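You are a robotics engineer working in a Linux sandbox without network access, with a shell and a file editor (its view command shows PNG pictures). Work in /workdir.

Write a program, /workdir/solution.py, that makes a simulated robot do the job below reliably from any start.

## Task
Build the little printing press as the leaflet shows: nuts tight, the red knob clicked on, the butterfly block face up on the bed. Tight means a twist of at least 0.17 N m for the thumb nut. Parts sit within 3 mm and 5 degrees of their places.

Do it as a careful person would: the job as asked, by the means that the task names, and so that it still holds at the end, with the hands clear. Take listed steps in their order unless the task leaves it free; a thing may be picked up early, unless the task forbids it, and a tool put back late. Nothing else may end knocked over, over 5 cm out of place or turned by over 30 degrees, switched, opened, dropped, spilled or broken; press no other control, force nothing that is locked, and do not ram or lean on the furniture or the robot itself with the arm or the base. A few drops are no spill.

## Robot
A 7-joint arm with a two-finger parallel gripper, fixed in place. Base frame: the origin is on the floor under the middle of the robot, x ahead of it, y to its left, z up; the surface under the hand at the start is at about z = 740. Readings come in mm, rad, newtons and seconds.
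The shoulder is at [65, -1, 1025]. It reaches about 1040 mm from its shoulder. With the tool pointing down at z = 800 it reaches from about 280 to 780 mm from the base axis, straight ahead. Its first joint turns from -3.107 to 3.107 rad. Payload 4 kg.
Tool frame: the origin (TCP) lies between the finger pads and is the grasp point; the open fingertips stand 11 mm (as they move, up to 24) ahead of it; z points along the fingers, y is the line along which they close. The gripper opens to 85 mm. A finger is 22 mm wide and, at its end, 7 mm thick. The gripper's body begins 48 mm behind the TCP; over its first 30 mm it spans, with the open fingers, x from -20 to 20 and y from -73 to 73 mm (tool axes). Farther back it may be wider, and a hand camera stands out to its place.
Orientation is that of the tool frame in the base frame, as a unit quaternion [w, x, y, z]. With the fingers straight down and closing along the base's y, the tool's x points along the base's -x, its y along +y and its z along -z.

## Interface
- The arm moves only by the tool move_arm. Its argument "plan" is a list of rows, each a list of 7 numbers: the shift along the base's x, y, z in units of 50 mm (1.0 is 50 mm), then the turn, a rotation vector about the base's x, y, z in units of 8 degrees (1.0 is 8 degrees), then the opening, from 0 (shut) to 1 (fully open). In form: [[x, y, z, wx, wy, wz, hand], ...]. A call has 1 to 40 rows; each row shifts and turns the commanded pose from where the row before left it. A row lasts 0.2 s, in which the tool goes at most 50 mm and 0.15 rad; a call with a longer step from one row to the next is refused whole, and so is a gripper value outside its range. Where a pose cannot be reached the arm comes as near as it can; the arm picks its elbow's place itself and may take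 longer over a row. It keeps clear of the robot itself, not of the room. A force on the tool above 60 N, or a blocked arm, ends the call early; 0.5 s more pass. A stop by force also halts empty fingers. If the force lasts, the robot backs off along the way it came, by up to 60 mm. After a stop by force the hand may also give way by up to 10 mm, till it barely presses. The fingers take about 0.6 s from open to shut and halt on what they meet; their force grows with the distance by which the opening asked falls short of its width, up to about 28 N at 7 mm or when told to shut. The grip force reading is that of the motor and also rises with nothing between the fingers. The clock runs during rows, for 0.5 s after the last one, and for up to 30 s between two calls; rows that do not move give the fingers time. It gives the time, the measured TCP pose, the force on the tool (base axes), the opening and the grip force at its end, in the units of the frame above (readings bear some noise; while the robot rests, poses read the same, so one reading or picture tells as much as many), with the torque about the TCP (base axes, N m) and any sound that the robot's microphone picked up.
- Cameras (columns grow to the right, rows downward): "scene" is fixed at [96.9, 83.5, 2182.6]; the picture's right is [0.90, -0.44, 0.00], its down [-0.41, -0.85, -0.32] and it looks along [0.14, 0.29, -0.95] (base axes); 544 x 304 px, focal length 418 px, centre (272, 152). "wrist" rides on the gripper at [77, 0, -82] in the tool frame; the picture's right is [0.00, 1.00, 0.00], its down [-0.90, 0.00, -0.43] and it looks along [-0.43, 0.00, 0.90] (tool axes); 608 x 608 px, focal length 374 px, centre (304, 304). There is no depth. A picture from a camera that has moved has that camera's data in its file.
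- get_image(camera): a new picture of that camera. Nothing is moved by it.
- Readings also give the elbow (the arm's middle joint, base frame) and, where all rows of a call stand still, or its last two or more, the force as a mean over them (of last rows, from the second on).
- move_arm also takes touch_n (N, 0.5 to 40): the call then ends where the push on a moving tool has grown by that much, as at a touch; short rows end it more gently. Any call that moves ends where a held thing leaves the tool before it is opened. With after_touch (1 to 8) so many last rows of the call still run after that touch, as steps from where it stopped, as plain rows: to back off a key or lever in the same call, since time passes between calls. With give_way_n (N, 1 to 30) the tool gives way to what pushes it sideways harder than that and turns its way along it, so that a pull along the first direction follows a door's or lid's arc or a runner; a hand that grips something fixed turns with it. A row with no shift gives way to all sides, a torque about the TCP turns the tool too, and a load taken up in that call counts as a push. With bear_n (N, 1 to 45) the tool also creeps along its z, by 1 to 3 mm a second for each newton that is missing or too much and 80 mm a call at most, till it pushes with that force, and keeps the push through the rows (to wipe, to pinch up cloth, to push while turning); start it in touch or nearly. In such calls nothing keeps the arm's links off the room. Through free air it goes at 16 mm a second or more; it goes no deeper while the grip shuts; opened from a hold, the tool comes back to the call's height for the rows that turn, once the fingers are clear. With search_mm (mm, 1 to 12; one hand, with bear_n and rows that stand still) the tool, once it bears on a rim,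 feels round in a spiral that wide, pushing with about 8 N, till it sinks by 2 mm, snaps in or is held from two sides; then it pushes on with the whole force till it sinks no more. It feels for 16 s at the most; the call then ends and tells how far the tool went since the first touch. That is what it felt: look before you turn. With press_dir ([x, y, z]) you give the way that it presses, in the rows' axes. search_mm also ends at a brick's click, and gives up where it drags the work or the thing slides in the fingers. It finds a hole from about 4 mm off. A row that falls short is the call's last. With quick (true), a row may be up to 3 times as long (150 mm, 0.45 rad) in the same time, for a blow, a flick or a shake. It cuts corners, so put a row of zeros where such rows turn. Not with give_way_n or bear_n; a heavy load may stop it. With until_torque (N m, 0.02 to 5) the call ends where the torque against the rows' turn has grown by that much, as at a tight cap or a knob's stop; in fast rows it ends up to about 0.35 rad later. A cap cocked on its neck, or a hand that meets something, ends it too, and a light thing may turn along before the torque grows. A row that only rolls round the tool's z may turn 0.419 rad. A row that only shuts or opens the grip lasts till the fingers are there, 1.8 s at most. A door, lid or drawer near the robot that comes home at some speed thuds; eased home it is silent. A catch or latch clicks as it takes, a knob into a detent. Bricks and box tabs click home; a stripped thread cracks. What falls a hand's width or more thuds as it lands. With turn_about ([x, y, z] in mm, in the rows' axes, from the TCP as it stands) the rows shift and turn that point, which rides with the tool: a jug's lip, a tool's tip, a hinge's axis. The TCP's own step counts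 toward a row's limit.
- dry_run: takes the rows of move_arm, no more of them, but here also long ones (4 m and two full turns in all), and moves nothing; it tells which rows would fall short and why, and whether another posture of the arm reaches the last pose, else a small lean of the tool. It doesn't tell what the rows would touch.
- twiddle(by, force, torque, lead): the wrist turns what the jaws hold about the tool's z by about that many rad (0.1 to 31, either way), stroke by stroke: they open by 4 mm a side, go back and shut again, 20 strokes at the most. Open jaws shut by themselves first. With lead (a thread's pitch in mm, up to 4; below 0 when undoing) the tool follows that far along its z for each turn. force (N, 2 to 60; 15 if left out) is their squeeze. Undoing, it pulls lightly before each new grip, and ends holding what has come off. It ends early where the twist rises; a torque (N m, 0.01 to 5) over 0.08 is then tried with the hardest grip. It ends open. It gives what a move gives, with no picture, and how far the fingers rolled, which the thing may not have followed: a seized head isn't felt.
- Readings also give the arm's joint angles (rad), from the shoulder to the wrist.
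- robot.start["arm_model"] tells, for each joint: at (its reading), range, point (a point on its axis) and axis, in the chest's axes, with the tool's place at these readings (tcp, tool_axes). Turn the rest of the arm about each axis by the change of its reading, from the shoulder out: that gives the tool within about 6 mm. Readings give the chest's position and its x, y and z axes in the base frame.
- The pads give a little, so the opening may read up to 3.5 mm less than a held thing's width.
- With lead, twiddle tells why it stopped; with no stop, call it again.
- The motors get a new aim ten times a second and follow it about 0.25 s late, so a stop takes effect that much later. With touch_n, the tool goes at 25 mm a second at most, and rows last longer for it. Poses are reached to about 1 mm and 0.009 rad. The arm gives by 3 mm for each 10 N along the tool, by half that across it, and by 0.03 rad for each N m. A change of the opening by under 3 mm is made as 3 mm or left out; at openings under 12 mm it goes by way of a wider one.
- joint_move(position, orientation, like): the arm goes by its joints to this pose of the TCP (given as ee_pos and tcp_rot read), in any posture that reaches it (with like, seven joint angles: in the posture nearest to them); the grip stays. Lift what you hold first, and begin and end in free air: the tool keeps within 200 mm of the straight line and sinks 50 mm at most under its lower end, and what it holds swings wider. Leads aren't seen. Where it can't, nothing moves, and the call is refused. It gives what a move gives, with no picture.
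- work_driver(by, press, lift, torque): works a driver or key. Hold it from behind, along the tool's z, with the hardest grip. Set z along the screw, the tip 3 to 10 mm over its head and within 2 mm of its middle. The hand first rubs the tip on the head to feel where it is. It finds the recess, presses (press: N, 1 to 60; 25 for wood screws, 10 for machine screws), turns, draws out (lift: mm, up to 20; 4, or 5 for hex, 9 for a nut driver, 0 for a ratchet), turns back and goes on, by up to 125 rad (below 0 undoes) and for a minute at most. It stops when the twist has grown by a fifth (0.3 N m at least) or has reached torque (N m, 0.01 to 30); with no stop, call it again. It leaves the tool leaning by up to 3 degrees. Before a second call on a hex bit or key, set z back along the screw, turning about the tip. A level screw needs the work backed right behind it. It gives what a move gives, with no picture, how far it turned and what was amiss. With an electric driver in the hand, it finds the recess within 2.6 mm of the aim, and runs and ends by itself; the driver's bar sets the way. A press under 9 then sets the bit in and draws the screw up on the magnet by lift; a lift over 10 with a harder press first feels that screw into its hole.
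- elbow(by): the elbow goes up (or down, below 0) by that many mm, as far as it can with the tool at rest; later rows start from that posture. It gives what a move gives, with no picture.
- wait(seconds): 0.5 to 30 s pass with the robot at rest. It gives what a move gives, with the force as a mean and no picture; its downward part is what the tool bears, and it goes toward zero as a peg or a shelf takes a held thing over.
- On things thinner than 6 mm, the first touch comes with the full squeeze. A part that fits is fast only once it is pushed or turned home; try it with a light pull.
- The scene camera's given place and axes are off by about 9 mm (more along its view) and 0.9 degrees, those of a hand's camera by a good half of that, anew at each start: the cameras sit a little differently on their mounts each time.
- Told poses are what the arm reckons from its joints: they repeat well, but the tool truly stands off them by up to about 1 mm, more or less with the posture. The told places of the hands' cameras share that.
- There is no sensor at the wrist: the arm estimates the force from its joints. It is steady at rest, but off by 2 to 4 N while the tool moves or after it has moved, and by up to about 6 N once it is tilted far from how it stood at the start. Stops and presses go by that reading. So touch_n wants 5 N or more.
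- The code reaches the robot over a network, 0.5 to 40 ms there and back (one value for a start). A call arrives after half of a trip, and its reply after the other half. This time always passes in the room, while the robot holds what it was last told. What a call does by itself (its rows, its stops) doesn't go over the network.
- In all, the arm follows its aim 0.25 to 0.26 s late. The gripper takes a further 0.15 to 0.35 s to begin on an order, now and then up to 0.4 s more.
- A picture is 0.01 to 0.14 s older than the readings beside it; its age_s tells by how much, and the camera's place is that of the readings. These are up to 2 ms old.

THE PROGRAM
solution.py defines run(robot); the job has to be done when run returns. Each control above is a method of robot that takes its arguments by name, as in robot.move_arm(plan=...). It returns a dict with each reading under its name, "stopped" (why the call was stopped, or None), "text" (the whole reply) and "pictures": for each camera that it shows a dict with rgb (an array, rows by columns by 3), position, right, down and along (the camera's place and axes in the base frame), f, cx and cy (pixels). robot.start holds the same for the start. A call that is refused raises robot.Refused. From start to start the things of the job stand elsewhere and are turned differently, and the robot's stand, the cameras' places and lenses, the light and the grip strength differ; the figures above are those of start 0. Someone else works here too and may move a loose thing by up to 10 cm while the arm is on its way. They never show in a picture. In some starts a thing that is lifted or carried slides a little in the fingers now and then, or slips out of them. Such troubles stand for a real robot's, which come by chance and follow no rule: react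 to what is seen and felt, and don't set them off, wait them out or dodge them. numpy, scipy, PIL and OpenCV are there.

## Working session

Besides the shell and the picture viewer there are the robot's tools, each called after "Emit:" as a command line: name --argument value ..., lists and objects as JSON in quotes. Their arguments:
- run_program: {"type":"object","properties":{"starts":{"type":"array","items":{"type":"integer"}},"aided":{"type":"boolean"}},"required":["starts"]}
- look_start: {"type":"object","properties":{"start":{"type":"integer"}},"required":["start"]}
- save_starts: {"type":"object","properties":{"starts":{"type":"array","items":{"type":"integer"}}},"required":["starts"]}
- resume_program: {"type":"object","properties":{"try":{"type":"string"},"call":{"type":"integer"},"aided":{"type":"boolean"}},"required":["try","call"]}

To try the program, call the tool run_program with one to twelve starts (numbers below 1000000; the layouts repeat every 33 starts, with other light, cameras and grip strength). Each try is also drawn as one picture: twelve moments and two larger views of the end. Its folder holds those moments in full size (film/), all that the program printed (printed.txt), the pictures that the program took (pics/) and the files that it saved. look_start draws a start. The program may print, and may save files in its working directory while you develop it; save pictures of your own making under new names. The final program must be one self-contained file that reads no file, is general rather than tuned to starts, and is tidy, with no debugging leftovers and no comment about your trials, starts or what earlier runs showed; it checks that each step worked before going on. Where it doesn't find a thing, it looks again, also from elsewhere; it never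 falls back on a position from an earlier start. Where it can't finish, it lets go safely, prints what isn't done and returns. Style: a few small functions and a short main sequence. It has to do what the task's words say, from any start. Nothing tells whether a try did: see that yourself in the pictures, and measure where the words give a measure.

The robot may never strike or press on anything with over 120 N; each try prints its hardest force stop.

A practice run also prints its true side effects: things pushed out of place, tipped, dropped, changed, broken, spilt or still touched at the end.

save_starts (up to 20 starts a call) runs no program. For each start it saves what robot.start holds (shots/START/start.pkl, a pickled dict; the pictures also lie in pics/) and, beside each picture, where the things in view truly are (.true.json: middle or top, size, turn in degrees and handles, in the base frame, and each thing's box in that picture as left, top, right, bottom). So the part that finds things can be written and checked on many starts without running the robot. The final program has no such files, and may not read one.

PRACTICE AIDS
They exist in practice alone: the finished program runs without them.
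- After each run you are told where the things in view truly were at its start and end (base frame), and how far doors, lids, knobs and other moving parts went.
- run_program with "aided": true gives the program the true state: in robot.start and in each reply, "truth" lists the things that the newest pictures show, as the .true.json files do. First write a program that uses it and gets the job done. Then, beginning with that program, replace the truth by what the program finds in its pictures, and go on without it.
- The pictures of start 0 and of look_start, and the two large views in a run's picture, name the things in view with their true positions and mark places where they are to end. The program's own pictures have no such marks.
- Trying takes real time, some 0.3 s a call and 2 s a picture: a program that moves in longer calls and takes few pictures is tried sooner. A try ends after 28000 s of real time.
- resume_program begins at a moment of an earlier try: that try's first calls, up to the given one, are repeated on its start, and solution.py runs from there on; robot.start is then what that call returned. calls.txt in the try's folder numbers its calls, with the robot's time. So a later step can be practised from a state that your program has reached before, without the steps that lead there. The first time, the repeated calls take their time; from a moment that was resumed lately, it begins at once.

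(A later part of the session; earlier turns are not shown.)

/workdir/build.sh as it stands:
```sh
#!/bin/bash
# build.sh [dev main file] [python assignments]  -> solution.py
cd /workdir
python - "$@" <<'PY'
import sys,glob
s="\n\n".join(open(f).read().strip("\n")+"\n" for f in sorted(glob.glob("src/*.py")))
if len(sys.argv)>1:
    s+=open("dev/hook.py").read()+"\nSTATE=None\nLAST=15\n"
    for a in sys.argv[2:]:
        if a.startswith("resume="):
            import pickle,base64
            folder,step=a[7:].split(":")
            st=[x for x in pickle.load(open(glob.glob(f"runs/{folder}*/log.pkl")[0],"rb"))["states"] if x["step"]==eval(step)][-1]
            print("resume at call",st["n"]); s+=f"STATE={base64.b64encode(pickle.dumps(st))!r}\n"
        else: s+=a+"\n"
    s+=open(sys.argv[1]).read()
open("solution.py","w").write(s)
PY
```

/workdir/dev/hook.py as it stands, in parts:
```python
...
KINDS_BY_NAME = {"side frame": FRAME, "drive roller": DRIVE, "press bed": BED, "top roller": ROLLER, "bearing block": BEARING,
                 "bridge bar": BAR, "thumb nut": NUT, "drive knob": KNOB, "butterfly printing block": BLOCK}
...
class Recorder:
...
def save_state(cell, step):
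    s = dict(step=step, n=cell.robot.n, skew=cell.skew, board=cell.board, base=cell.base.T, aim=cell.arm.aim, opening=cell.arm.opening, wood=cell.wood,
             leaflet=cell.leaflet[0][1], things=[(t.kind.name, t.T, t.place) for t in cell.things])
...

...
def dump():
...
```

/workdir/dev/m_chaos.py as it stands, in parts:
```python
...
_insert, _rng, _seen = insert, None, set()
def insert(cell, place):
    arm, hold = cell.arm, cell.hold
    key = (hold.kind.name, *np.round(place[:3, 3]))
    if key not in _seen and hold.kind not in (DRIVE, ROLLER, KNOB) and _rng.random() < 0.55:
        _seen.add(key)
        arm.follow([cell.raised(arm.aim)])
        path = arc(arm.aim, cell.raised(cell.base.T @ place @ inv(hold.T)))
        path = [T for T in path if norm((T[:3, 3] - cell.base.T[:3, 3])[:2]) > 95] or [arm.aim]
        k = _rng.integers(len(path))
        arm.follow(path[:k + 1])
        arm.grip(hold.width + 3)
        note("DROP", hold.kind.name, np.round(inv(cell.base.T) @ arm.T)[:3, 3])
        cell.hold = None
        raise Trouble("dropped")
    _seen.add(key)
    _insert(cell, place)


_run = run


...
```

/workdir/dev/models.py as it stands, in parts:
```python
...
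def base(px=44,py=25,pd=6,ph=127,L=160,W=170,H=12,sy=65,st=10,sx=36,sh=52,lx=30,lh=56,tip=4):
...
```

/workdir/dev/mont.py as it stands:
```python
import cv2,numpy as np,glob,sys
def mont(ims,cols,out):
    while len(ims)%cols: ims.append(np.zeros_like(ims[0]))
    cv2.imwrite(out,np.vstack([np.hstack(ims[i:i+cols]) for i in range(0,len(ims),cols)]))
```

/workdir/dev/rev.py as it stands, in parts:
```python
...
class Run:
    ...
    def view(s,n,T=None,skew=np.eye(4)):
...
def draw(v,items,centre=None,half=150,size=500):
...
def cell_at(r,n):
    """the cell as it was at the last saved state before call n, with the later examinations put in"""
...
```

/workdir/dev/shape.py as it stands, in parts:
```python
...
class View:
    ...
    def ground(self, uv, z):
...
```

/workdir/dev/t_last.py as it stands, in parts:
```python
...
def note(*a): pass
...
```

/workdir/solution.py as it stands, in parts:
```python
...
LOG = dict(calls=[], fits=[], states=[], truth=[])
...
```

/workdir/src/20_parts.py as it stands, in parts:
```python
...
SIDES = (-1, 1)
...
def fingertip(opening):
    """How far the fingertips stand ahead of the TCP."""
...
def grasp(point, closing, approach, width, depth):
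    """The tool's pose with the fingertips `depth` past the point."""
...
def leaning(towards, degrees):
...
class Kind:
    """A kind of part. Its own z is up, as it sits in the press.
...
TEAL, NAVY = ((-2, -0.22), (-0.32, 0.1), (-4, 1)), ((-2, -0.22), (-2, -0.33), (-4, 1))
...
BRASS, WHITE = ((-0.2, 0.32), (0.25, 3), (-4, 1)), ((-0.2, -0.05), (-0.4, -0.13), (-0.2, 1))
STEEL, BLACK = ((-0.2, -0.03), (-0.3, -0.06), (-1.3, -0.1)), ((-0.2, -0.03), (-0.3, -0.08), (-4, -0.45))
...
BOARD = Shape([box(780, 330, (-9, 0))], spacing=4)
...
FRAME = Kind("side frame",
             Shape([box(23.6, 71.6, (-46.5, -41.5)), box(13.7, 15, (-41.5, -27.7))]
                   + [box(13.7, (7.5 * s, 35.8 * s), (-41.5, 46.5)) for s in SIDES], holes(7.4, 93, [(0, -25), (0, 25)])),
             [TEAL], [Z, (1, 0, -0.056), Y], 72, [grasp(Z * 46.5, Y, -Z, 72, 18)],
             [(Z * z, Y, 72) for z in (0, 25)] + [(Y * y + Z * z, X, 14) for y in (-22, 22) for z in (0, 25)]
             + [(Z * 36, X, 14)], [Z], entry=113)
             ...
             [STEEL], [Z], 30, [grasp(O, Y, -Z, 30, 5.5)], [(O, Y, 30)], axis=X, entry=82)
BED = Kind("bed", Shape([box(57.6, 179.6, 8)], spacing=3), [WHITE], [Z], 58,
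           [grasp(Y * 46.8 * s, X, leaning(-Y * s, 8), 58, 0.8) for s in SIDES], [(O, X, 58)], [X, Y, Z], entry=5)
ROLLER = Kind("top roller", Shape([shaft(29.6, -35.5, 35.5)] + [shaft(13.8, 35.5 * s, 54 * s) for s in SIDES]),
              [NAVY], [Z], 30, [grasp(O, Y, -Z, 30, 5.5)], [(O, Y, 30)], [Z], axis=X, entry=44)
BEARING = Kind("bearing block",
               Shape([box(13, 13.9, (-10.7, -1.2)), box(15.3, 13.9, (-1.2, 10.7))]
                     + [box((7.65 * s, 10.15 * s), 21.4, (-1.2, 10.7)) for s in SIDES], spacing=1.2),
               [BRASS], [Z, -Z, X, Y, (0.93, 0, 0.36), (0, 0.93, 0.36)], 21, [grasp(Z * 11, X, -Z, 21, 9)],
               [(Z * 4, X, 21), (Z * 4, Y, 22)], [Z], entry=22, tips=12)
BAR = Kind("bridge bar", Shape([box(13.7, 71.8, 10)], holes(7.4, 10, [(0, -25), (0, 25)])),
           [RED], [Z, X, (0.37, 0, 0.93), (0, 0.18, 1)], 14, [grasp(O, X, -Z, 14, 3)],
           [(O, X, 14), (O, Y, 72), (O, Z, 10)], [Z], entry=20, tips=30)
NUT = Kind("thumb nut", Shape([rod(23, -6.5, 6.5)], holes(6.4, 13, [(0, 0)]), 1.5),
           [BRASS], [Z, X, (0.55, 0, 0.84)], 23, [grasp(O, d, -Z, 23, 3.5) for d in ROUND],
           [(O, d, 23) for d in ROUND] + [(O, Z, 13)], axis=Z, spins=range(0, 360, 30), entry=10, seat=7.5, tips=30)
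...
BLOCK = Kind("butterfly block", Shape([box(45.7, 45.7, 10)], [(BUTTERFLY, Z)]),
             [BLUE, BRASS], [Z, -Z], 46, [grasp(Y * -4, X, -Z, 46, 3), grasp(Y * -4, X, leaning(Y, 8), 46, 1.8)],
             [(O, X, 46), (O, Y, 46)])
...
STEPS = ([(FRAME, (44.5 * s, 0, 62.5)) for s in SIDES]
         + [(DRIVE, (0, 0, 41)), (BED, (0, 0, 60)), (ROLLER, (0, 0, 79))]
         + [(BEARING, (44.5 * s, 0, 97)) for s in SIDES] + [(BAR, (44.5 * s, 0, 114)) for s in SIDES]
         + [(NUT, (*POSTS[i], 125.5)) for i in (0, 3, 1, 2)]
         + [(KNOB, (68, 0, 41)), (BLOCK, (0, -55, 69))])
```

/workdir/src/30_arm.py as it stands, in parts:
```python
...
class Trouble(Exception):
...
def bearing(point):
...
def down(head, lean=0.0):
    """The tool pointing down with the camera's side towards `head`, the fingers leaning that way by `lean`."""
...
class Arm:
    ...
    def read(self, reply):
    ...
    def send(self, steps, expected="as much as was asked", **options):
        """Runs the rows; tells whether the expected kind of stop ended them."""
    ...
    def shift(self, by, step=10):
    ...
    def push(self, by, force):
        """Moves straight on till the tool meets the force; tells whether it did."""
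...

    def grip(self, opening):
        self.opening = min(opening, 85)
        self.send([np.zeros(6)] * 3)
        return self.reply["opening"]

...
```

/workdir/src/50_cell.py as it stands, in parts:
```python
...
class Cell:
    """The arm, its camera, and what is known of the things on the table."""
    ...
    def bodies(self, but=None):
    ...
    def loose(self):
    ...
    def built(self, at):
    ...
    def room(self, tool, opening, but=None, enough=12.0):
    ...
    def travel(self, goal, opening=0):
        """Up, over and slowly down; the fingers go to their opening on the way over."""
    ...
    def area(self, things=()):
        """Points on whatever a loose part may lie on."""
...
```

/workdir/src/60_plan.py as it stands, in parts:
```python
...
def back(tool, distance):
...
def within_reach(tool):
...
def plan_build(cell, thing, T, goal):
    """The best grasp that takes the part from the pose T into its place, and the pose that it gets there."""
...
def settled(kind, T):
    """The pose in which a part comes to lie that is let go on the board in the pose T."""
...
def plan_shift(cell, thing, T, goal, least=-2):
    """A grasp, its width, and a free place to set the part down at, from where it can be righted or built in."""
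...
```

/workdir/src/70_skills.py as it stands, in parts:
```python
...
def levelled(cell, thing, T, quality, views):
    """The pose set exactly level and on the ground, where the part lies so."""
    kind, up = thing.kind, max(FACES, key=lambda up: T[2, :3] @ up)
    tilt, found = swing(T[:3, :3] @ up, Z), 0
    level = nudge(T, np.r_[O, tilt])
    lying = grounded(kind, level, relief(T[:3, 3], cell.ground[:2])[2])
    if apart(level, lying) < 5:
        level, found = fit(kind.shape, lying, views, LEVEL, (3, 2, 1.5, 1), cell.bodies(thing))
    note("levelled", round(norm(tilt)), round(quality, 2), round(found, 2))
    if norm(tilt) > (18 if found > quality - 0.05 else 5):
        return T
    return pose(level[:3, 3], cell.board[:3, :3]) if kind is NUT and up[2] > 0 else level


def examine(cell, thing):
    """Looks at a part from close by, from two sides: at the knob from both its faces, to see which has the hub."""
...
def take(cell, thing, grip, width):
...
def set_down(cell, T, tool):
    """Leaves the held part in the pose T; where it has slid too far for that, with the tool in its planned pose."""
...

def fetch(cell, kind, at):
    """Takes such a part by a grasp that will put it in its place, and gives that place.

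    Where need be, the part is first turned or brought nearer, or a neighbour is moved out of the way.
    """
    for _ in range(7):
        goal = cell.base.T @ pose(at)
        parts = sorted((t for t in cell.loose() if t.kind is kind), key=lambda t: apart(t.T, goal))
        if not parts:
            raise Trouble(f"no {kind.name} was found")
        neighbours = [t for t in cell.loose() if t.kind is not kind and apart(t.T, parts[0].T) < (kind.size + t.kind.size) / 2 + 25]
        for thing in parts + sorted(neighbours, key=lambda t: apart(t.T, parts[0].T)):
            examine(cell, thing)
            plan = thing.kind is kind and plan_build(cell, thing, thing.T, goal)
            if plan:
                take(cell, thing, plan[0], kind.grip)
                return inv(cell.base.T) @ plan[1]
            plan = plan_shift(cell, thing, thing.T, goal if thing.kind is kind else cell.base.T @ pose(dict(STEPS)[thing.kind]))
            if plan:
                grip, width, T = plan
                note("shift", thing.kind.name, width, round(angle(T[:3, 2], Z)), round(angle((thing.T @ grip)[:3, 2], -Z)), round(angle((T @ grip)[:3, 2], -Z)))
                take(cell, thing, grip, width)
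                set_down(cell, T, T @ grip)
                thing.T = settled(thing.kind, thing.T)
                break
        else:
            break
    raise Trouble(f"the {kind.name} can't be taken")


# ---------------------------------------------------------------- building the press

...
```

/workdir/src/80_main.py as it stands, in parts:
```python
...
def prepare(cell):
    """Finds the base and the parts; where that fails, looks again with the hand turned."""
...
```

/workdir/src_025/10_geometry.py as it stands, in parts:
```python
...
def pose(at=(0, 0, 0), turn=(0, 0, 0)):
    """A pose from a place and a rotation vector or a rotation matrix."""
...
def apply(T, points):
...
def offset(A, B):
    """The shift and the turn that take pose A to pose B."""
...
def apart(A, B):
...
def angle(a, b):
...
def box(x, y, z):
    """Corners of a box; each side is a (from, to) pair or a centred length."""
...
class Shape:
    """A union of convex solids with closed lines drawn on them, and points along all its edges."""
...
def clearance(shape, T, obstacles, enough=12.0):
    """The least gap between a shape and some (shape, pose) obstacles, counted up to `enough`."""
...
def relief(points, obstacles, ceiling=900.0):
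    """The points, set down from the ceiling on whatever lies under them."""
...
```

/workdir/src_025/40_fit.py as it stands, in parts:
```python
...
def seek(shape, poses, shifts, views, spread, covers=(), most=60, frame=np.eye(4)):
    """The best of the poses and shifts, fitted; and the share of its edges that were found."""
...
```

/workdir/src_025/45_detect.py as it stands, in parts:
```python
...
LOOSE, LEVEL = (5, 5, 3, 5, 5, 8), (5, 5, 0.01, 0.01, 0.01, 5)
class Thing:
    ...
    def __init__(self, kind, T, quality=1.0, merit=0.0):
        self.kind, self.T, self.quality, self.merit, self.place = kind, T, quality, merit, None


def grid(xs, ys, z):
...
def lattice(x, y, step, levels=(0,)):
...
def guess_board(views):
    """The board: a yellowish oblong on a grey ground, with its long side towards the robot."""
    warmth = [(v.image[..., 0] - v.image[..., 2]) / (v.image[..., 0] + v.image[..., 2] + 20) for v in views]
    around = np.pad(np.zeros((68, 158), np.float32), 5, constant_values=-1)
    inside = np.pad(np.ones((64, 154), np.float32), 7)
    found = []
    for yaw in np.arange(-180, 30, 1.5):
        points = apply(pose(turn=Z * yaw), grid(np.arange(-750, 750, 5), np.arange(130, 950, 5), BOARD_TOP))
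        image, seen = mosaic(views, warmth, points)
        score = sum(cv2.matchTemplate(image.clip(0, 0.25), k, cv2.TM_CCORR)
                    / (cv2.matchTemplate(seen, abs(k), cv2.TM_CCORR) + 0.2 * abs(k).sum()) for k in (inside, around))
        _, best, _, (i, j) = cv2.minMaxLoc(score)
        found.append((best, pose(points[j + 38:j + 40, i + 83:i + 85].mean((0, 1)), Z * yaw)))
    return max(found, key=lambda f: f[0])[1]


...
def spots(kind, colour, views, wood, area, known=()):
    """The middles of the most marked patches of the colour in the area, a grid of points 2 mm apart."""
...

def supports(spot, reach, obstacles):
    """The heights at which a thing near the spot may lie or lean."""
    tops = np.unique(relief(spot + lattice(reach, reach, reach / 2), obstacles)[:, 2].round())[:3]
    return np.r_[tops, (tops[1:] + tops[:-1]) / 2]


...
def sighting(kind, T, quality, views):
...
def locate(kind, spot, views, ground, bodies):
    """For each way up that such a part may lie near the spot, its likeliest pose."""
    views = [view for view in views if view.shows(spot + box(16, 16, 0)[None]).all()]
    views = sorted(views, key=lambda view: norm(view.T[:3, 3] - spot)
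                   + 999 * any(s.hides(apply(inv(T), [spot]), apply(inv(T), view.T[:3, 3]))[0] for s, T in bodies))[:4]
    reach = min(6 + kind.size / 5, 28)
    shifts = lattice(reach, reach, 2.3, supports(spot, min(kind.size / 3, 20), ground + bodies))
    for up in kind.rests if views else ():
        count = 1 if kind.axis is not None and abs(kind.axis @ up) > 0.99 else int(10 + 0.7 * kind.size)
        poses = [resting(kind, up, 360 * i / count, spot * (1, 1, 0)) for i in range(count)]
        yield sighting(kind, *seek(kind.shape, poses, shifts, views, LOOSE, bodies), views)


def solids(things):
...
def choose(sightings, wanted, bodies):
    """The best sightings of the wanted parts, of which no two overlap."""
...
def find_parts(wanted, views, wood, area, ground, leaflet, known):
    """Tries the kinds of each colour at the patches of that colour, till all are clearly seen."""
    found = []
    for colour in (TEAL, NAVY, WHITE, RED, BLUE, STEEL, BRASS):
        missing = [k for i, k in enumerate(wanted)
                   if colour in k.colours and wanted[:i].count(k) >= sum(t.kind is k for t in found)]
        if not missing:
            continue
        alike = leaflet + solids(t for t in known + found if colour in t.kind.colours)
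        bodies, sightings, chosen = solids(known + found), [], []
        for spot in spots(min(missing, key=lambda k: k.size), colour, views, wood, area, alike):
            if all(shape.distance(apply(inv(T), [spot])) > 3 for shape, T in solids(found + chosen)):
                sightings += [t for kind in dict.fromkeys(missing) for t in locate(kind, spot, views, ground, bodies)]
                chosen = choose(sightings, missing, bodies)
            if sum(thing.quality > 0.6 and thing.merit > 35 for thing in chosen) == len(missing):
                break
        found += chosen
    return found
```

```bash
cd /workdir && cat > dev/t_slip.py <<'E'
import glob,pickle,numpy as np,sys
np.set_printoptions(suppress=True,precision=0,linewidth=200)
n=0
for d in sorted(glob.glob('/workdir/runs/02[3-9]*')+glob.glob('/workdir/runs/0[3-9]*')):
    try: L=pickle.load(open(d+'/log.pkl','rb'))
    except Exception: continue
    if len(sys.argv)>1 and not d.split('/')[-1].startswith(sys.argv[1]): continue
    C=L['calls']; base=L['states'][0]['base'][:3,3] if L['states'] else None
    for i,c in enumerate(C):
        if 'left the tool' in str(c[3].get('stopped')):
            j=max(k for k in range(i) if C[k][1]=='move_arm' and C[k][2]['plan'][-1][6]==0)
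            while C[j-1][1]!='move_arm' or C[j-1][2]['plan'][-1][6]==0: j-=1
            p0=np.array(C[j][3]['ee_pos']); p=np.array(c[3]['ee_pos'])
            print(d[-12:],c[0],'w',round(C[j][3]['opening']),'calls',i-j,'dt',round(c[3]['time_s']-C[j][3]['time_s'],1),'side',round(np.linalg.norm((p-p0)[:2])),'up',round((p-p0)[2]),'to base',round(np.linalg.norm((p-base)[:2]))); n+=1
print(n)
E
python dev/t_slip.py
```

```text
023_start170 220 w 21 calls 1 dt 1.5 side 1 up 25 to base 163
023_start170 467 w 23 calls 2 dt 2.9 side 0 up 148 to base 352
023_start171 154 w 58 calls 2 dt 2.7 side 1 up 136 to base 139
023_start178 174 w 21 calls 2 dt 2.8 side 0 up 149 to base 256
023_start178 209 w 21 calls 1 dt 1.4 side 0 up 25 to base 382
024_start216 108 w 72 calls 1 dt 1.3 side 0 up 25 to base 185
024_start219 230 w 14 calls 3 dt 7.1 side 229 up 148 to base 114
024_start219 345 w 23 calls 3 dt 4.1 side 113 up 148 to base 240
024_start221 234 w 21 calls 3 dt 4.3 side 224 up 148 to base 77
024_start221 418 w 22 calls 2 dt 2.6 side 0 up 148 to base 151
024_start221 567 w 23 calls 1 dt 1.1 side 0 up 25 to base 196
024_start223 111 w 58 calls 1 dt 1.1 side 1 up 25 to base 187
024_start223 243 w 14 calls 3 dt 5.0 side 174 up 148 to base 145
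024_start223 307 w 14 calls 3 dt 4.7 side 232 up 148 to base 141
024_start225 49 w 72 calls 3 dt 3.6 side 61 up 149 to base 107
024_start225 539 w 46 calls 2 dt 2.6 side 6 up 119 to base 369
024_start227 45 w 72 calls 1 dt 2.1 side 0 up 26 to base 268
024_start227 46 w 72 calls 2 dt 2.8 side 1 up 32 to base 268
024_start227 101 w 72 calls 2 dt 2.8 side 1 up 147 to base 357
025_start239 67 w 72 calls 1 dt 1.6 side 0 up 26 to base 237
025_start249 530 w 23 calls 1 dt 1.6 side 0 up 25 to base 376
025_start249 566 w 23 calls 1 dt 1.4 side 0 up 26 to base 378
025_start249 604 w 23 calls 3 dt 5.1 side 286 up 149 to base 177
025_start260 111 w 58 calls 2 dt 3.3 side 0 up 151 to base 164
025_start260 678 w 23 calls 2 dt 3.1 side 0 up 148 to base 268
028_start264 114 w 58 calls 2 dt 3.2 side 0 up 151 to base 163
028_start274 206 w 21 calls 2 dt 2.9 side 0 up 146 to base 338
028_start274 241 w 22 calls 1 dt 1.6 side 0 up 25 to base 342
028_start274 280 w 22 calls 4 dt 9.9 side 128 up 53 to base 222
028_start281 457 w 23 calls 2 dt 3.0 side 1 up 142 to base 378
028_start284 68 w 72 calls 2 dt 3.0 side 1 up 149 to base 163
028_start284 241 w 21 calls 2 dt 2.9 side 1 up 148 to base 321
028_start284 597 w 23 calls 1 dt 1.7 side 0 up 26 to base 170
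028_start291 133 w 58 calls 2 dt 2.2 side 0 up 39 to base 143
028_start292 232 w 21 calls 2 dt 2.2 side 1 up 35 to base 171
028_start292 269 w 22 calls 2 dt 2.9 side 1 up 148 to base 198
029_start266 674 w 46 calls 3 dt 4.7 side 165 up 148 to base 246
029_start286 702 w 23 calls 2 dt 3.1 side 1 up 150 to base 178
029_start295 947 w 21 calls 1 dt 1.8 side 1 up 26 to base 180
029_start295 1416 w 23 calls 1 dt 1.6 side 0 up 25 to base 153
40
```

```bash
cd /workdir && cp -r src src_029 && python - <<'E'
import re
def sub(f,a,b,n=1):
    s=open(f).read(); assert s.count(a)>=1,(f,a); open(f,'w').write(s.replace(a,b,n))
sub('src/20_parts.py','''BED = Kind("bed", Shape([box(57.6, 179.6, 8)], spacing=3), [WHITE], [Z], 58,
           [grasp(Y * 46.8 * s, X, leaning(-Y * s, 8), 58, 0.8) for s in SIDES], [(O, X, 58)], [X, Y, Z], entry=5)''',
'''BED = Kind("bed", Shape([box(57.6, 179.6, 8)], spacing=3),
           [WHITE, STEEL], [Z, X, (0.3, 0, 1), (0.8, 0, 1), (0, 0.2, 1), (0, 0.45, 1), (0, 0.8, 1), (0.4, 0.4, 1)], 58,
           [grasp(Y * 46.8 * s, X, leaning(-Y * s, 8), 58, 0.8) for s in SIDES],
           [(Y * y, closing, width) for y in (0, -40, 40, -78, 78) for closing, width in ((X, 58), (Z, 8))], [X, Y, Z], entry=5)''')
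s=open('src/60_plan.py').read()
s+='''

def plan_drag(cell, thing):
    """The shut hand's pose on top of a part, and the way to slide the part that gives it most room."""
    shape, T, others = thing.kind.shape, thing.T, cell.bodies(thing) + cell.leaflet + cell.ground[2:]

    def gain(way):
        at = apply(inv(cell.board), T[:3, 3] + way)
        gaps = np.array([clearance(shape, pose(way * k) @ T, others, 30) for k in (0.1, 0.3, 0.6, 1)])
        return (gaps.sum() + 3 * gaps.min() + min(apart(pose(way) @ T, cell.base.T), 200) / 5
                - 3 * norm((at - at.clip(BOARD.low + 30, BOARD.high - 30))[:2]))
    ways = sorted((pose(turn=Z * a)[:3, 0] * 50 for a in range(0, 360, 15)), key=gain, reverse=True)
    tops = relief(apply(T, [point for point, _, _ in thing.kind.pinches]), [(shape, T)])
    for way, lean, top, turn in product(ways[:5], (0, 15, -15, 30, 45), tops[tops[:, 2] > 1], (0, 45, -45, 90, -90, 135, -135)):
        tool = back(pose(top) @ down(bearing(top) + turn, lean), fingertip(0))
        if all(within_reach(U) and cell.room(U, 0, thing, 2) > 1.5 for U in (tool, pose(Z * 30) @ tool, pose(way) @ tool)):
            return tool, way
    raise Trouble(f"the {thing.kind.name} can't be taken")
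'''
open('src/60_plan.py','w').write(s)
sub('src/30_arm.py','''    def grip(self, opening):''','''    def wipe(self, by):
        """Moves sideways while it bears down."""
        self.send([np.r_[by / 12, O]] * 12, expected="", bear_n=8, press_dir=[0, 0, -1])
        self.aim = self.T

    def grip(self, opening):''')
s=open('src/70_skills.py').read()
a=s.index('def fetch('); b=s.index('# ---------------------------------------------------------------- building the press')
s=s[:a]+'''def shift(cell, thing):
    """Lifts a part and sets it down where it is easier to take; tells whether there was a way to."""
    plan = plan_shift(cell, thing, thing.T, cell.base.T @ pose(dict(STEPS)[thing.kind]))
    if plan:
        grip, width, T = plan
        note("shift", thing.kind.name, width, round(angle(T[:3, 2], Z)), round(angle((thing.T @ grip)[:3, 2], -Z)), round(angle((T @ grip)[:3, 2], -Z)))
        take(cell, thing, grip, width)
        set_down(cell, T, T @ grip)
        thing.T = settled(thing.kind, thing.T)
    return bool(plan)


def drag(cell, thing):
    """Slides a part that no grasp reaches into the open, with the shut fingers on top of it."""
    arm, (tool, way) = cell.arm, plan_drag(cell, thing)
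    cell.travel(pose(Z * 25) @ tool)
    note("drag", thing.kind.name, np.round(way), round(angle(tool[:3, 2], -Z)))
    if arm.push(Z * -30, 6):
        note("touch", np.round(offset(tool, arm.T)[:3], 1))
        arm.wipe(way)
        note("wiped", np.round(offset(tool, arm.T)[:3], 1), arm.reply["contact_force"], arm.reply["stopped"])
        thing.T = pose(way) @ thing.T
    arm.shift(Z * 30)


def fetch(cell, kind, at):
    """Takes such a part by a grasp that will put it in its place, and gives that place.

    Where need be, the part is first turned or brought nearer, a neighbour is moved away, or the part is slid clear.
    """
    goal, moved = cell.base.T @ pose(at), []
    part = min((t for t in cell.loose() if t.kind is kind), key=lambda t: apart(t.T, goal), default=None)
    for _ in range(7 if part else 0):
        moved = moved or [part]
        neighbours = [t for t in cell.loose() if t not in moved and clearance(t.kind.shape, t.T, solids([part]), 22) < 22]
        for thing in [part] + neighbours:
            examine(cell, thing)
            plan = thing.kind is kind and plan_build(cell, thing, thing.T, goal)
            if plan:
                take(cell, thing, plan[0], kind.grip)
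                return inv(cell.base.T) @ plan[1]
            if shift(cell, thing):
                moved.append(thing)
                break
        else:
            drag(cell, part)
    raise Trouble(f"the {kind.name} can't be taken" if part else f"no {kind.name} was found")


'''+s[b:]
open('src/70_skills.py','w').write(s)
sub('src/70_skills.py','''    if norm(tilt) > (18 if''','''    if kind is FRAME and up[2] < 1 or norm(tilt) > (18 if''')
E
cat > dev/m_drag.py <<'E'


def run(robot):
    robot = Recorder(robot)
    try:
        cell = Cell(robot); prepare(cell); save_state(cell, 0)
        for kind in (BED, BAR, NUT, BEARING, BLOCK) + (FRAME,) * any(t.kind is FRAME and t.T[2, 2] < .5 for t in cell.things):
            try:
                thing = min((t for t in cell.loose() if t.kind is kind), key=lambda t: t.T[2, 2])
                examine(cell, thing); T = thing.T
                drag(cell, thing)
                examine(cell, thing); note("MOVED", kind.name, np.round(offset(T, thing.T)))
            except (Trouble, robot.Refused) as e:
                note("TROUBLE", e)
    except Exception:
        note(_tb.format_exc()); print(_tb.format_exc()[-500:])
    dump()
E
./build.sh dev/m_drag.py
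```

```text
(no output)
```

Emit:
run_program --starts '[18,27,5]' --aided true

```text
start 18: the program ran to its end; ended at 362 s after 165 calls; force stops 0; side effects: none; picture: runs/030_start18/film.png
truly, at the start (base frame, mm): press base middle [390.0, 446.0, 813.0], turned -45.0 degrees; side frame middle [536.0, 557.0, 760.0], turned 57.0 degrees; bearing block middle [226.0, 638.0, 760.0], turned 94.0 degrees; bridge bar middle [135.0, 764.0, 751.0], turned -175.0 degrees; side frame middle [517.0, 373.0, 795.0], turned -156.0 degrees; bearing block middle [579.0, 258.0, 760.0], turned -84.0 degrees; bridge bar middle [648.0, 256.0, 754.0], turned -20.0 degrees; drive roller middle [454.0, 220.0, 774.0], turned -135.0 degrees; top roller middle [125.0, 549.0, 774.0], turned -135.0 degrees; press bed middle [231.0, 478.0, 753.0], turned -43.0 degrees; butterfly printing block middle [443.0, 304.0, 754.0], turned 133.0 degrees; thumb nut middle [42.0, 564.0, 755.0], turned -82.0 degrees; thumb nut middle [209.0, 780.0, 755.0], turned 106.0 degrees; thumb nut middle [334.0, 203.0, 751.0], turned -40.0 degrees; thumb nut middle [424.0, 138.0, 755.0], turned 165.0 degrees; drive knob middle [552.0, 123.0, 781.0], turned -135.0 degrees
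truly, at the end (base frame, mm): press base middle [390.0, 446.0, 813.0], turned -45.0 degrees; side frame middle [537.0, 559.0, 753.0], turned 49.0 degrees; bearing block middle [226.0, 638.0, 760.0], turned 94.0 degrees; bridge bar middle [154.0, 733.0, 754.0], turned -173.0 degrees; side frame middle [517.0, 373.0, 795.0], turned -156.0 degrees; bearing block middle [594.0, 305.0, 760.0], turned -84.0 degrees; bridge bar middle [648.0, 256.0, 754.0], turned -19.0 degrees; drive roller middle [454.0, 220.0, 774.0], turned -135.0 degrees; top roller middle [125.0, 549.0, 774.0], turned -135.0 degrees; press bed middle [190.0, 456.0, 753.0], turned -43.0 degrees; butterfly printing block middle [478.0, 306.0, 754.0], turned 134.0 degrees; thumb nut middle [42.0, 564.0, 755.0], turned -82.0 degrees; thumb nut middle [209.0, 780.0, 755.0], turned 106.0 degrees; thumb nut middle [424.0, 138.0, 755.0], turned 165.0 degrees; drive knob middle [552.0, 123.0, 781.0], turned -135.0 degrees; press board middle [368.0, 425.0, 753.0], turned -45.0 degrees

start 27: the program ran to its end; ended at 334 s after 151 calls; force stops 0; side effects: none; picture: runs/030_start27/film.png
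truly, at the start (base frame, mm): press base middle [542.0, 239.0, 813.0], turned -46.0 degrees; side frame middle [474.0, 393.0, 795.0], turned -6.0 degrees; bearing block middle [345.0, 430.0, 760.0], turned -102.0 degrees; bridge bar middle [335.0, 611.0, 747.0], turned 143.0 degrees; side frame middle [849.0, 48.0, 795.0], turned -71.0 degrees; bearing block middle [692.0, 145.0, 760.0], turned 113.0 degrees; bridge bar middle [628.0, -138.0, 752.0], turned -117.0 degrees; drive roller middle [604.0, 11.0, 774.0], turned -136.0 degrees; top roller middle [279.0, 345.0, 774.0], turned -136.0 degrees; press bed middle [383.0, 273.0, 753.0], turned -44.0 degrees; butterfly printing block middle [778.0, -53.0, 754.0], turned -32.0 degrees; thumb nut middle [215.0, 435.0, 755.0], turned -149.0 degrees; thumb nut middle [441.0, 504.0, 755.0], turned -90.0 degrees; thumb nut middle [628.0, 143.0, 755.0], turned -97.0 degrees; thumb nut middle [671.0, 42.0, 755.0], turned 73.0 degrees; drive knob middle [700.0, -86.0, 781.0], turned -136.0 degrees
truly, at the end (base frame, mm): press base middle [542.0, 239.0, 813.0], turned -46.0 degrees; side frame middle [474.0, 393.0, 795.0], turned -6.0 degrees; bearing block middle [394.0, 431.0, 760.0], turned -102.0 degrees; bridge bar middle [346.0, 600.0, 747.0], turned 127.0 degrees; side frame middle [849.0, 48.0, 795.0], turned -71.0 degrees; bearing block middle [692.0, 145.0, 760.0], turned 113.0 degrees; bridge bar middle [624.0, -144.0, 745.0], turned -131.0 degrees; drive roller middle [604.0, 11.0, 774.0], turned -136.0 degrees; top roller middle [279.0, 346.0, 774.0], turned -136.0 degrees; press bed middle [343.0, 250.0, 753.0], turned -44.0 degrees; butterfly printing block middle [771.0, -18.0, 754.0], turned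 -32.0 degrees; thumb nut middle [215.0, 435.0, 755.0], turned -149.0 degrees; thumb nut middle [398.0, 531.0, 755.0], turned -90.0 degrees; thumb nut middle [628.0, 143.0, 755.0], turned -97.0 degrees; thumb nut middle [671.0, 42.0, 755.0], turned 73.0 degrees; drive knob middle [700.0, -86.0, 781.0], turned -136.0 degrees

start 5: the program ran to its end; ended at 324 s after 148 calls; force stops 0; side effects: none; picture: runs/030_start5/film.png
truly, at the start (base frame, mm): press base middle [269.0, 395.0, 813.0], turned 129.0 degrees; side frame middle [317.0, 583.0, 795.0], turned 13.0 degrees; bearing block middle [363.0, 705.0, 751.0], turned -36.0 degrees; bridge bar middle [168.0, 759.0, 754.0], turned 124.0 degrees; side frame middle [608.0, 356.0, 795.0], turned 63.0 degrees; bearing block middle [403.0, 158.0, 760.0], turned 21.0 degrees; bridge bar middle [566.0, 320.0, 754.0], turned 53.0 degrees; drive roller middle [419.0, 255.0, 774.0], turned -136.0 degrees; top roller middle [90.0, 584.0, 774.0], turned -136.0 degrees; press bed middle [195.0, 513.0, 753.0], turned -43.0 degrees; butterfly printing block middle [601.0, 232.0, 754.0], turned 166.0 degrees; thumb nut middle [6.0, 629.0, 755.0], turned 96.0 degrees; thumb nut middle [21.0, 568.0, 755.0], turned 51.0 degrees; thumb nut middle [487.0, 247.0, 755.0], turned -117.0 degrees; thumb nut middle [494.0, 190.0, 755.0], turned 149.0 degrees; drive knob middle [516.0, 159.0, 781.0], turned -135.0 degrees
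truly, at the end (base frame, mm): press base middle [269.0, 395.0, 813.0], turned 129.0 degrees; side frame middle [313.0, 576.0, 795.0], turned 14.0 degrees; bearing block middle [354.0, 701.0, 750.0], turned -31.0 degrees; bridge bar middle [168.0, 759.0, 754.0], turned 125.0 degrees; side frame middle [608.0, 356.0, 795.0], turned 63.0 degrees; bearing block middle [403.0, 158.0, 760.0], turned 21.0 degrees; bridge bar middle [520.0, 334.0, 754.0], turned 54.0 degrees; drive roller middle [419.0, 255.0, 774.0], turned -135.0 degrees; top roller middle [90.0, 585.0, 774.0], turned -135.0 degrees; press bed middle [154.0, 491.0, 753.0], turned -43.0 degrees; butterfly printing block middle [624.0, 254.0, 754.0], turned 166.0 degrees; thumb nut middle [6.0, 629.0, 755.0], turned 96.0 degrees; thumb nut middle [20.0, 568.0, 755.0], turned 51.0 degrees; thumb nut middle [487.0, 247.0, 755.0], turned -117.0 degrees; thumb nut middle [451.0, 178.0, 755.0], turned 150.0 degrees; drive knob middle [516.0, 159.0, 781.0], turned -135.0 degrees
```

```bash
cd /workdir && for s in 18 27 5; do echo == $s; grep -E "drag|touch|wiped|MOVED|TROUBLE|found" runs/030_start$s/notes.txt | cut -c1-130; done
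```

```text
== 18
35 t88 found 15
41 t137 drag bed [-43. -25.   0.] 0
42 t139 touch [-0.2 -0.3 -1. ]
43 t142 wiped [-41.2 -22.6  -1.2] [4.4, 2.9, 7.1] None
51 t153 MOVED bed [-41. -22.  -0.   0.   0.   0.]
65 t184 drag bridge bar [ 25. -43.   0.] 15
66 t186 touch [-0.5  0.8  2.4]
67 t189 wiped [ 22.3 -39.    3.4] [-2.0, 4.3, 7.0] None
78 t203 MOVED bridge bar [  19.  -31.    2.    0.  -14. -176.]
89 t229 drag thumb nut [25. 43.  0.] 0
99 t244 MOVED thumb nut [-0. -0. -4.  4. -3. -2.]
110 t268 drag bearing block [13. 48.  0.] 0
111 t270 touch [ 0.3  0.2 -0.7]
112 t272 wiped [14.2 46.9 -0.7] [-0.8, -0.7, 9.4] None
122 t286 MOVED bearing block [ 15.  47.   0.  -0.   0. 180.]
133 t308 drag butterfly block [50.  0.  0.] 0
134 t310 touch [-0.1  0.3 -1.3]
135 t313 wiped [48.7  1.8 -1.4] [-3.9, 2.3, 7.4] None
144 t325 MOVED butterfly block [35.  2.  0. -0. -0.  0.]
155 t347 drag side frame [-13. -48.   0.] 15
165 t362 MOVED side frame [ 0.  2. -6. -8.  6.  1.]
== 27
36 t85 found 15
42 t135 drag bed [-43. -25.   0.] 0
43 t137 touch [ 0.3 -0.1 -1.2]
44 t140 wiped [-40. -23.  -1.] [4.6, 1.6, 5.8] None
52 t151 MOVED bed [ -41.  -23.    0.    0.    0. -180.]
62 t176 drag bridge bar [ 25. -43.   0.] 0
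63 t178 touch [-0.1 -0.2 -0.8]
64 t181 wiped [ 23.9 -39.7  -5.7] [-3.2, 3.6, 7.1] None
75 t195 TROUBLE the bridge bar is no longer where it was
86 t218 drag thumb nut [-43.  25.   0.] 0
87 t221 touch [ 0.1 -0.3 -1.3]
88 t224 wiped [-42.   27.   -1.4] [-0.3, -0.2, 8.6] None
99 t238 MOVED thumb nut [-42.  27.   0.  -0.  -0.   0.]
110 t262 drag bearing block [50.  0.  0.] 0
111 t264 touch [-0.3  0.3 -0.7]
112 t267 wiped [48.5  1.7 -0.5] [-5.5, -0.4, 9.2] None
123 t282 MOVED bearing block [ 48.   2.  -0.   0.   0. 180.]
138 t315 drag butterfly block [-13.  48.   0.] 15
139 t317 touch [ 0.6 -0.3  1.7]
140 t320 wiped [-9.9 45.   1.7] [-0.6, -3.9, 7.3] None
151 t334 MOVED butterfly block [-8. 36.  0. -0. -0. -0.]
== 5
35 t78 found 15
41 t127 drag bed [-43. -25.   0.] 0
42 t129 touch [ 0.1 -0.4 -0.9]
43 t132 wiped [-41.3 -22.7  -0.9] [3.6, 1.4, 5.1] None
50 t142 MOVED bed [ -41.  -23.   -0.   -0.   -0. -180.]
60 t167 drag bridge bar [-48.  13.   0.] 0
61 t169 touch [ 0.2 -0.1 -0.7]
62 t172 wiped [-45.9  13.7  -0.5] [0.8, -1.1, 9.6] None
73 t187 MOVED bridge bar [-46.  14.  -0.   0.   0.   0.]
84 t209 drag thumb nut [-48. -13.   0.] 0
85 t211 touch [-0.8  0.3 -0.8]
86 t214 wiped [-44.2 -12.5  -0.8] [4.6, 0.0, 7.0] None
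96 t228 MOVED thumb nut [-44. -13.  -0.  -0.  -0.   0.]
111 t263 drag bearing block [-35. -35.   0.] 15
112 t265 touch [0.3 0.4 2.2]
113 t268 wiped [-35.7 -33.   -6.3] [0.9, 1.5, 7.9] None
126 t285 TROUBLE the bearing block is no longer where it was
137 t308 drag butterfly block [35. 35.  0.] 0
138 t310 touch [ 0.6 -0.  -0.8]
139 t312 wiped [35.2 33.2 -0.7] [0.1, -1.5, 7.4] None
148 t324 MOVED butterfly block [23. 22.  0.  0.  0.  0.]
```

```bash
cd /workdir && python - <<'E'
def sub(f,a,b,n=1):
    s=open(f).read(); assert s.count(a)>=1,(f,a); open(f,'w').write(s.replace(a,b,n))
sub('src/70_skills.py','''def shift(cell, thing):
    """Lifts a part and sets it down where it is easier to take; tells whether there was a way to."""
    plan = plan_shift(cell, thing, thing.T, cell.base.T @ pose(dict(STEPS)[thing.kind]))''','''def shift(cell, thing, goal):
    """Lifts a part and sets it down where it is easier to take; tells whether there was a way to."""
    plan = plan_shift(cell, thing, thing.T, goal)''')
sub('src/70_skills.py','''            if shift(cell, thing):''','''            if shift(cell, thing, goal if thing.kind is kind else cell.base.T @ pose(dict(STEPS)[thing.kind])):''')
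sub('src/45_detect.py','''    found = []
    for colour in (TEAL''','''    found, sightings = [], []
    for colour in (TEAL''')
sub('src/45_detect.py','''        bodies, sightings, chosen = solids(known + found), [], []
''','''        bodies, chosen = solids(known + found), []
''')
sub('src/45_detect.py','''            if sum(thing.quality > 0.6 and thing.merit > 35 for thing in chosen) == len(missing):
                break
        found += chosen
''','''            if sum(thing.clear for thing in chosen) == len(missing):
                break
        found += [t for t in choose(sightings, missing, bodies) if t.clear or colour == t.kind.colours[-1]]
''')
sub('src/45_detect.py','''        self.kind, self.T, self.quality, self.merit, self.place = kind, T, quality, merit, None
''','''        self.kind, self.T, self.quality, self.merit, self.place = kind, T, quality, merit, None
        self.clear = quality > 0.6 and merit > max(kind.size * 0.6, 35)
''')
E
cat > dev/t_sur.py <<'E'
exec(open('/workdir/dev/rev.py').read())
import time
# t_sur.py RUN n : repeats the survey that ended at call n
r=Run(sys.argv[1]); n=int(sys.argv[2]); cell=cell_at(r,n)
ns=[m for m in r.ns if m<=n][-10:]; views=[r.view(m,skew=cell.skew) for m in ns]
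press=[cell.base]+[t for t in cell.things if t.place is not None]
wanted=[k for k,at in STEPS if not cell.built(at)]
t0=time.time(); found=find_parts(wanted,views,cell.wood,cell.area(press),cell.ground,cell.leaflet,press); print(len(wanted),len(found),round(time.time()-t0))
truth={}
for m,ts in r.log['truth']:
    if ns[0]<=m<=ns[-1]:
        for t in ts or []: truth[(t['name'],tuple(np.round(np.array(t['centre'])/8)))]=t
for t in found:
    c=[u for u in truth.values() if KINDS_BY_NAME.get(u['name']) is t.kind]; u=min(c,key=lambda u:norm(np.array(u['centre'])-t.T[:3,3])) if c else None
    print(t.kind.name,round(t.quality,2),round(t.merit),t.clear,np.round(t.T[:3,3]),round(angle(t.T[:3,2],Z)),u and (round(norm(np.array(u['centre'])-t.T[:3,3])),u['tilt']))
mont([draw(v,[(t.kind.shape,t.T) for t in found],None,304,400) for v in views],4,'/workdir/pics/a.png')
E
OMP_NUM_THREADS=1 python dev/t_sur.py 029_start288 219
```

```text
12 12 207
top roller 0.78 217 True [195. 549. 774.] 0 (1, 90)
bridge bar 0.87 336 True [573. 304. 754.] 0 (1, 0)
bridge bar 0.82 242 True [241. 736. 754.] 1 (1, 0)
knob 0.75 147 True [623. 122. 781.] 0 (2, 90)
butterfly block 0.73 194 True [519. 118. 754.] 1 (1, 0)
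bed 0.56 155 False [408. 379. 798.] 21 (32, 21)
thumb nut 0.79 108 True [653. 274. 756.] 0 (1, 0)
thumb nut 0.83 107 True [185. 477. 756.] 0 (1, 0)
thumb nut 0.78 103 True [169. 675. 756.] 1 (2, 0)
bearing block 0.75 100 True [735. 178. 760.] 3 (1, 0)
thumb nut 0.76 89 True [608. 200. 756.] 1 (1, 0)
bearing block 0.74 82 True [ 86. 531. 752.] 1 (1, 0)
```

View /workdir/pics/a.png

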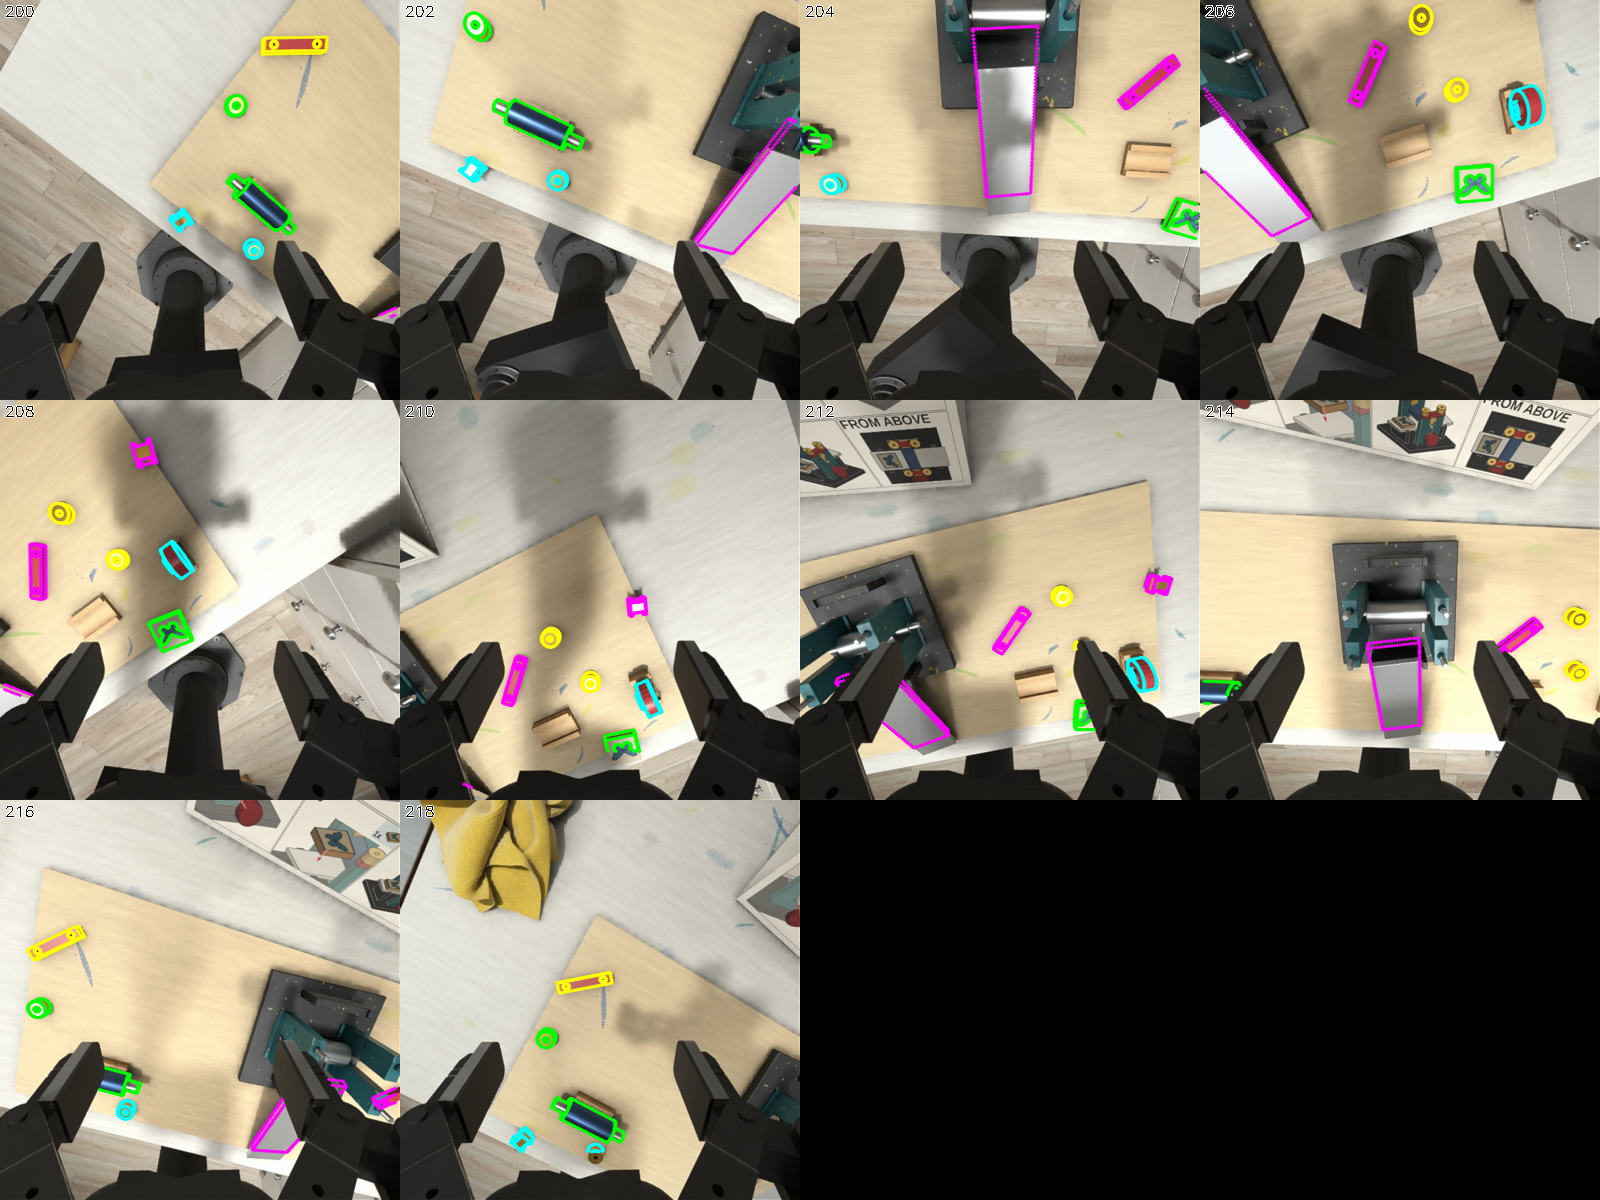

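```bash
cd /workdir && python - <<'E'
def sub(f,a,b,n=1):
    s=open(f).read(); assert s.count(a)>=1,(f,a); open(f,'w').write(s.replace(a,b,n))
sub('src/45_detect.py','''def supports(spot, reach, obstacles):
    """The heights at which a thing near the spot may lie or lean."""
    tops = np.unique(relief(spot + lattice(reach, reach, reach / 2), obstacles)[:, 2].round())[:3]
''','''def supports(spot, reach, ground, bodies):
    """The heights at which a thing near the spot may lie or lean."""
    points = spot + lattice(reach, reach, reach / 2)
    tops = np.unique(np.r_[relief(points, ground + bodies), relief(points, ground)][:, 2].round())[:3]
''')
sub('src/45_detect.py','supports(spot, min(kind.size / 3, 20), ground + bodies))','supports(spot, min(kind.size / 3, 20), ground, bodies))')
sub('src/45_detect.py','''        yield sighting(kind, *seek(kind.shape, poses, shifts, views, LOOSE, bodies), views)
''','''        thing = sighting(kind, *seek(kind.shape, poses, shifts, views, LOOSE, bodies), views)
        yield thing
        if thing.clear and kind.size > 100:
            break
''')
E
OMP_NUM_THREADS=1 python dev/t_sur.py 029_start288 219 | grep -E "^1|bed"
```

```text
12 12 211
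bed 0.56 155 False [408. 379. 798.] 21 (32, 21)
```

```bash
cd /workdir && cat > dev/t_x.py <<'E'
exec(open('/workdir/dev/rev.py').read())
import time
r=Run('029_start288'); n=219; cell=cell_at(r,n)
ns=[m for m in r.ns if m<=n][-10:]; views=[r.view(m,skew=cell.skew) for m in ns]
press=[cell.base]+[t for t in cell.things if t.place is not None]
area=cell.area(press); true=np.array([390,356,786.])
for c in (WHITE,STEEL):
    print(np.round(spots(BED,c,views,cell.wood,area,cell.leaflet+solids(t for t in press if c in t.kind.colours))-true))
for spot in (np.array([408,379,798.]),true):
    t0=time.time()
    for t in locate(BED,spot,views,cell.ground,solids(press)): print(round(t.quality,2),round(t.merit),np.round(t.T[:3,3]-true),round(angle(t.T[:3,2],Z)))
    print(time.time()-t0)
E
OMP_NUM_THREADS=1 python dev/t_x.py
```

```text
[[ 135.  273.  -42.]
 [ 427.   61.  -42.]
 [ 553. -129.  -42.]
 [ -94.  516.  -42.]
 [-214.  430.  -42.]
 [ 434. -169.  -42.]
 [  41. -212.  -42.]
 [-170.   -1.  -42.]
 [-249.   78.  -42.]
 [ -81.  -90.  -42.]
 [  41.   40.  -18.]
 [ 276. -325.  -42.]
 [ 136. -307.  -42.]
 [ 345. -289.  -42.]]
[[ 537.  -26.  -42.]
 [ -49.  -45.  -33.]
 [ 374. -224.  -42.]
 [ 386.  125.  -42.]
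 [-128.  561.  -42.]
 [ 322.   75.  -42.]
 [ 278.   99.  -42.]
 [-266.  131.  -42.]
 [  24.  340.  -42.]
 [-208.   65.  -42.]
 [  66.  294.  -42.]
 [ 120. -237.  -42.]
 [-133.  344.  -33.]
 [-219.  215.  -33.]]
0.26 7 [  6.   3. -25.] 5
0.24 3 [39. -4.  5.] 83
0.28 11 [  7.   3. -26.] 7
0.21 -1 [ 23.  18. -14.] 31
0.71 325 [-0.  1.  0.] 21
8.3839852809906
0.37 21 [  1.   5. -33.] 4
0.17 -3 [-22.  13. -10.] 88
0.28 9 [  6.   3. -25.] 7
0.21 -1 [ 23.  18. -14.] 33
0.28 12 [  3.   2. -15.] 11
0.72 326 [-0.  1.  0.] 21
5.037797212600708
```

```bash
cd /workdir && python - <<'E'
s=open('dev/m_chaos.py').read()
s=s.replace('_rng.random() < 0.55','_rng.random() < 0.25').replace('''        path = [T for T in path if norm((T[:3, 3] - cell.base.T[:3, 3])[:2]) > 95] or [arm.aim]
        k = _rng.integers(len(path))
''','''        near = [i for i, T in enumerate(path) if norm((T[:3, 3] - cell.base.T[:3, 3])[:2]) < 125]
        k = near[_rng.integers(len(near))]
''')
s=s.replace('''_run = run
''','''_build, _t0 = build, _time.time()


def build(cell, kind, at):
    if sum("TROUBLE" in n and "dropped" not in n for n in LOG.get("notes", [])[-150:]) > 4 or _time.time() - _t0 > 4200:
        raise RuntimeError("given up")
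    _build(cell, kind, at)


_run = run
''')
open('dev/m_chaos2.py','w').write(s)
E
./build.sh dev/m_chaos2.py; python dev/names.py solution.py
```

```text
unused load_state
unused __getattr__
unused STATE
unused LAST
```

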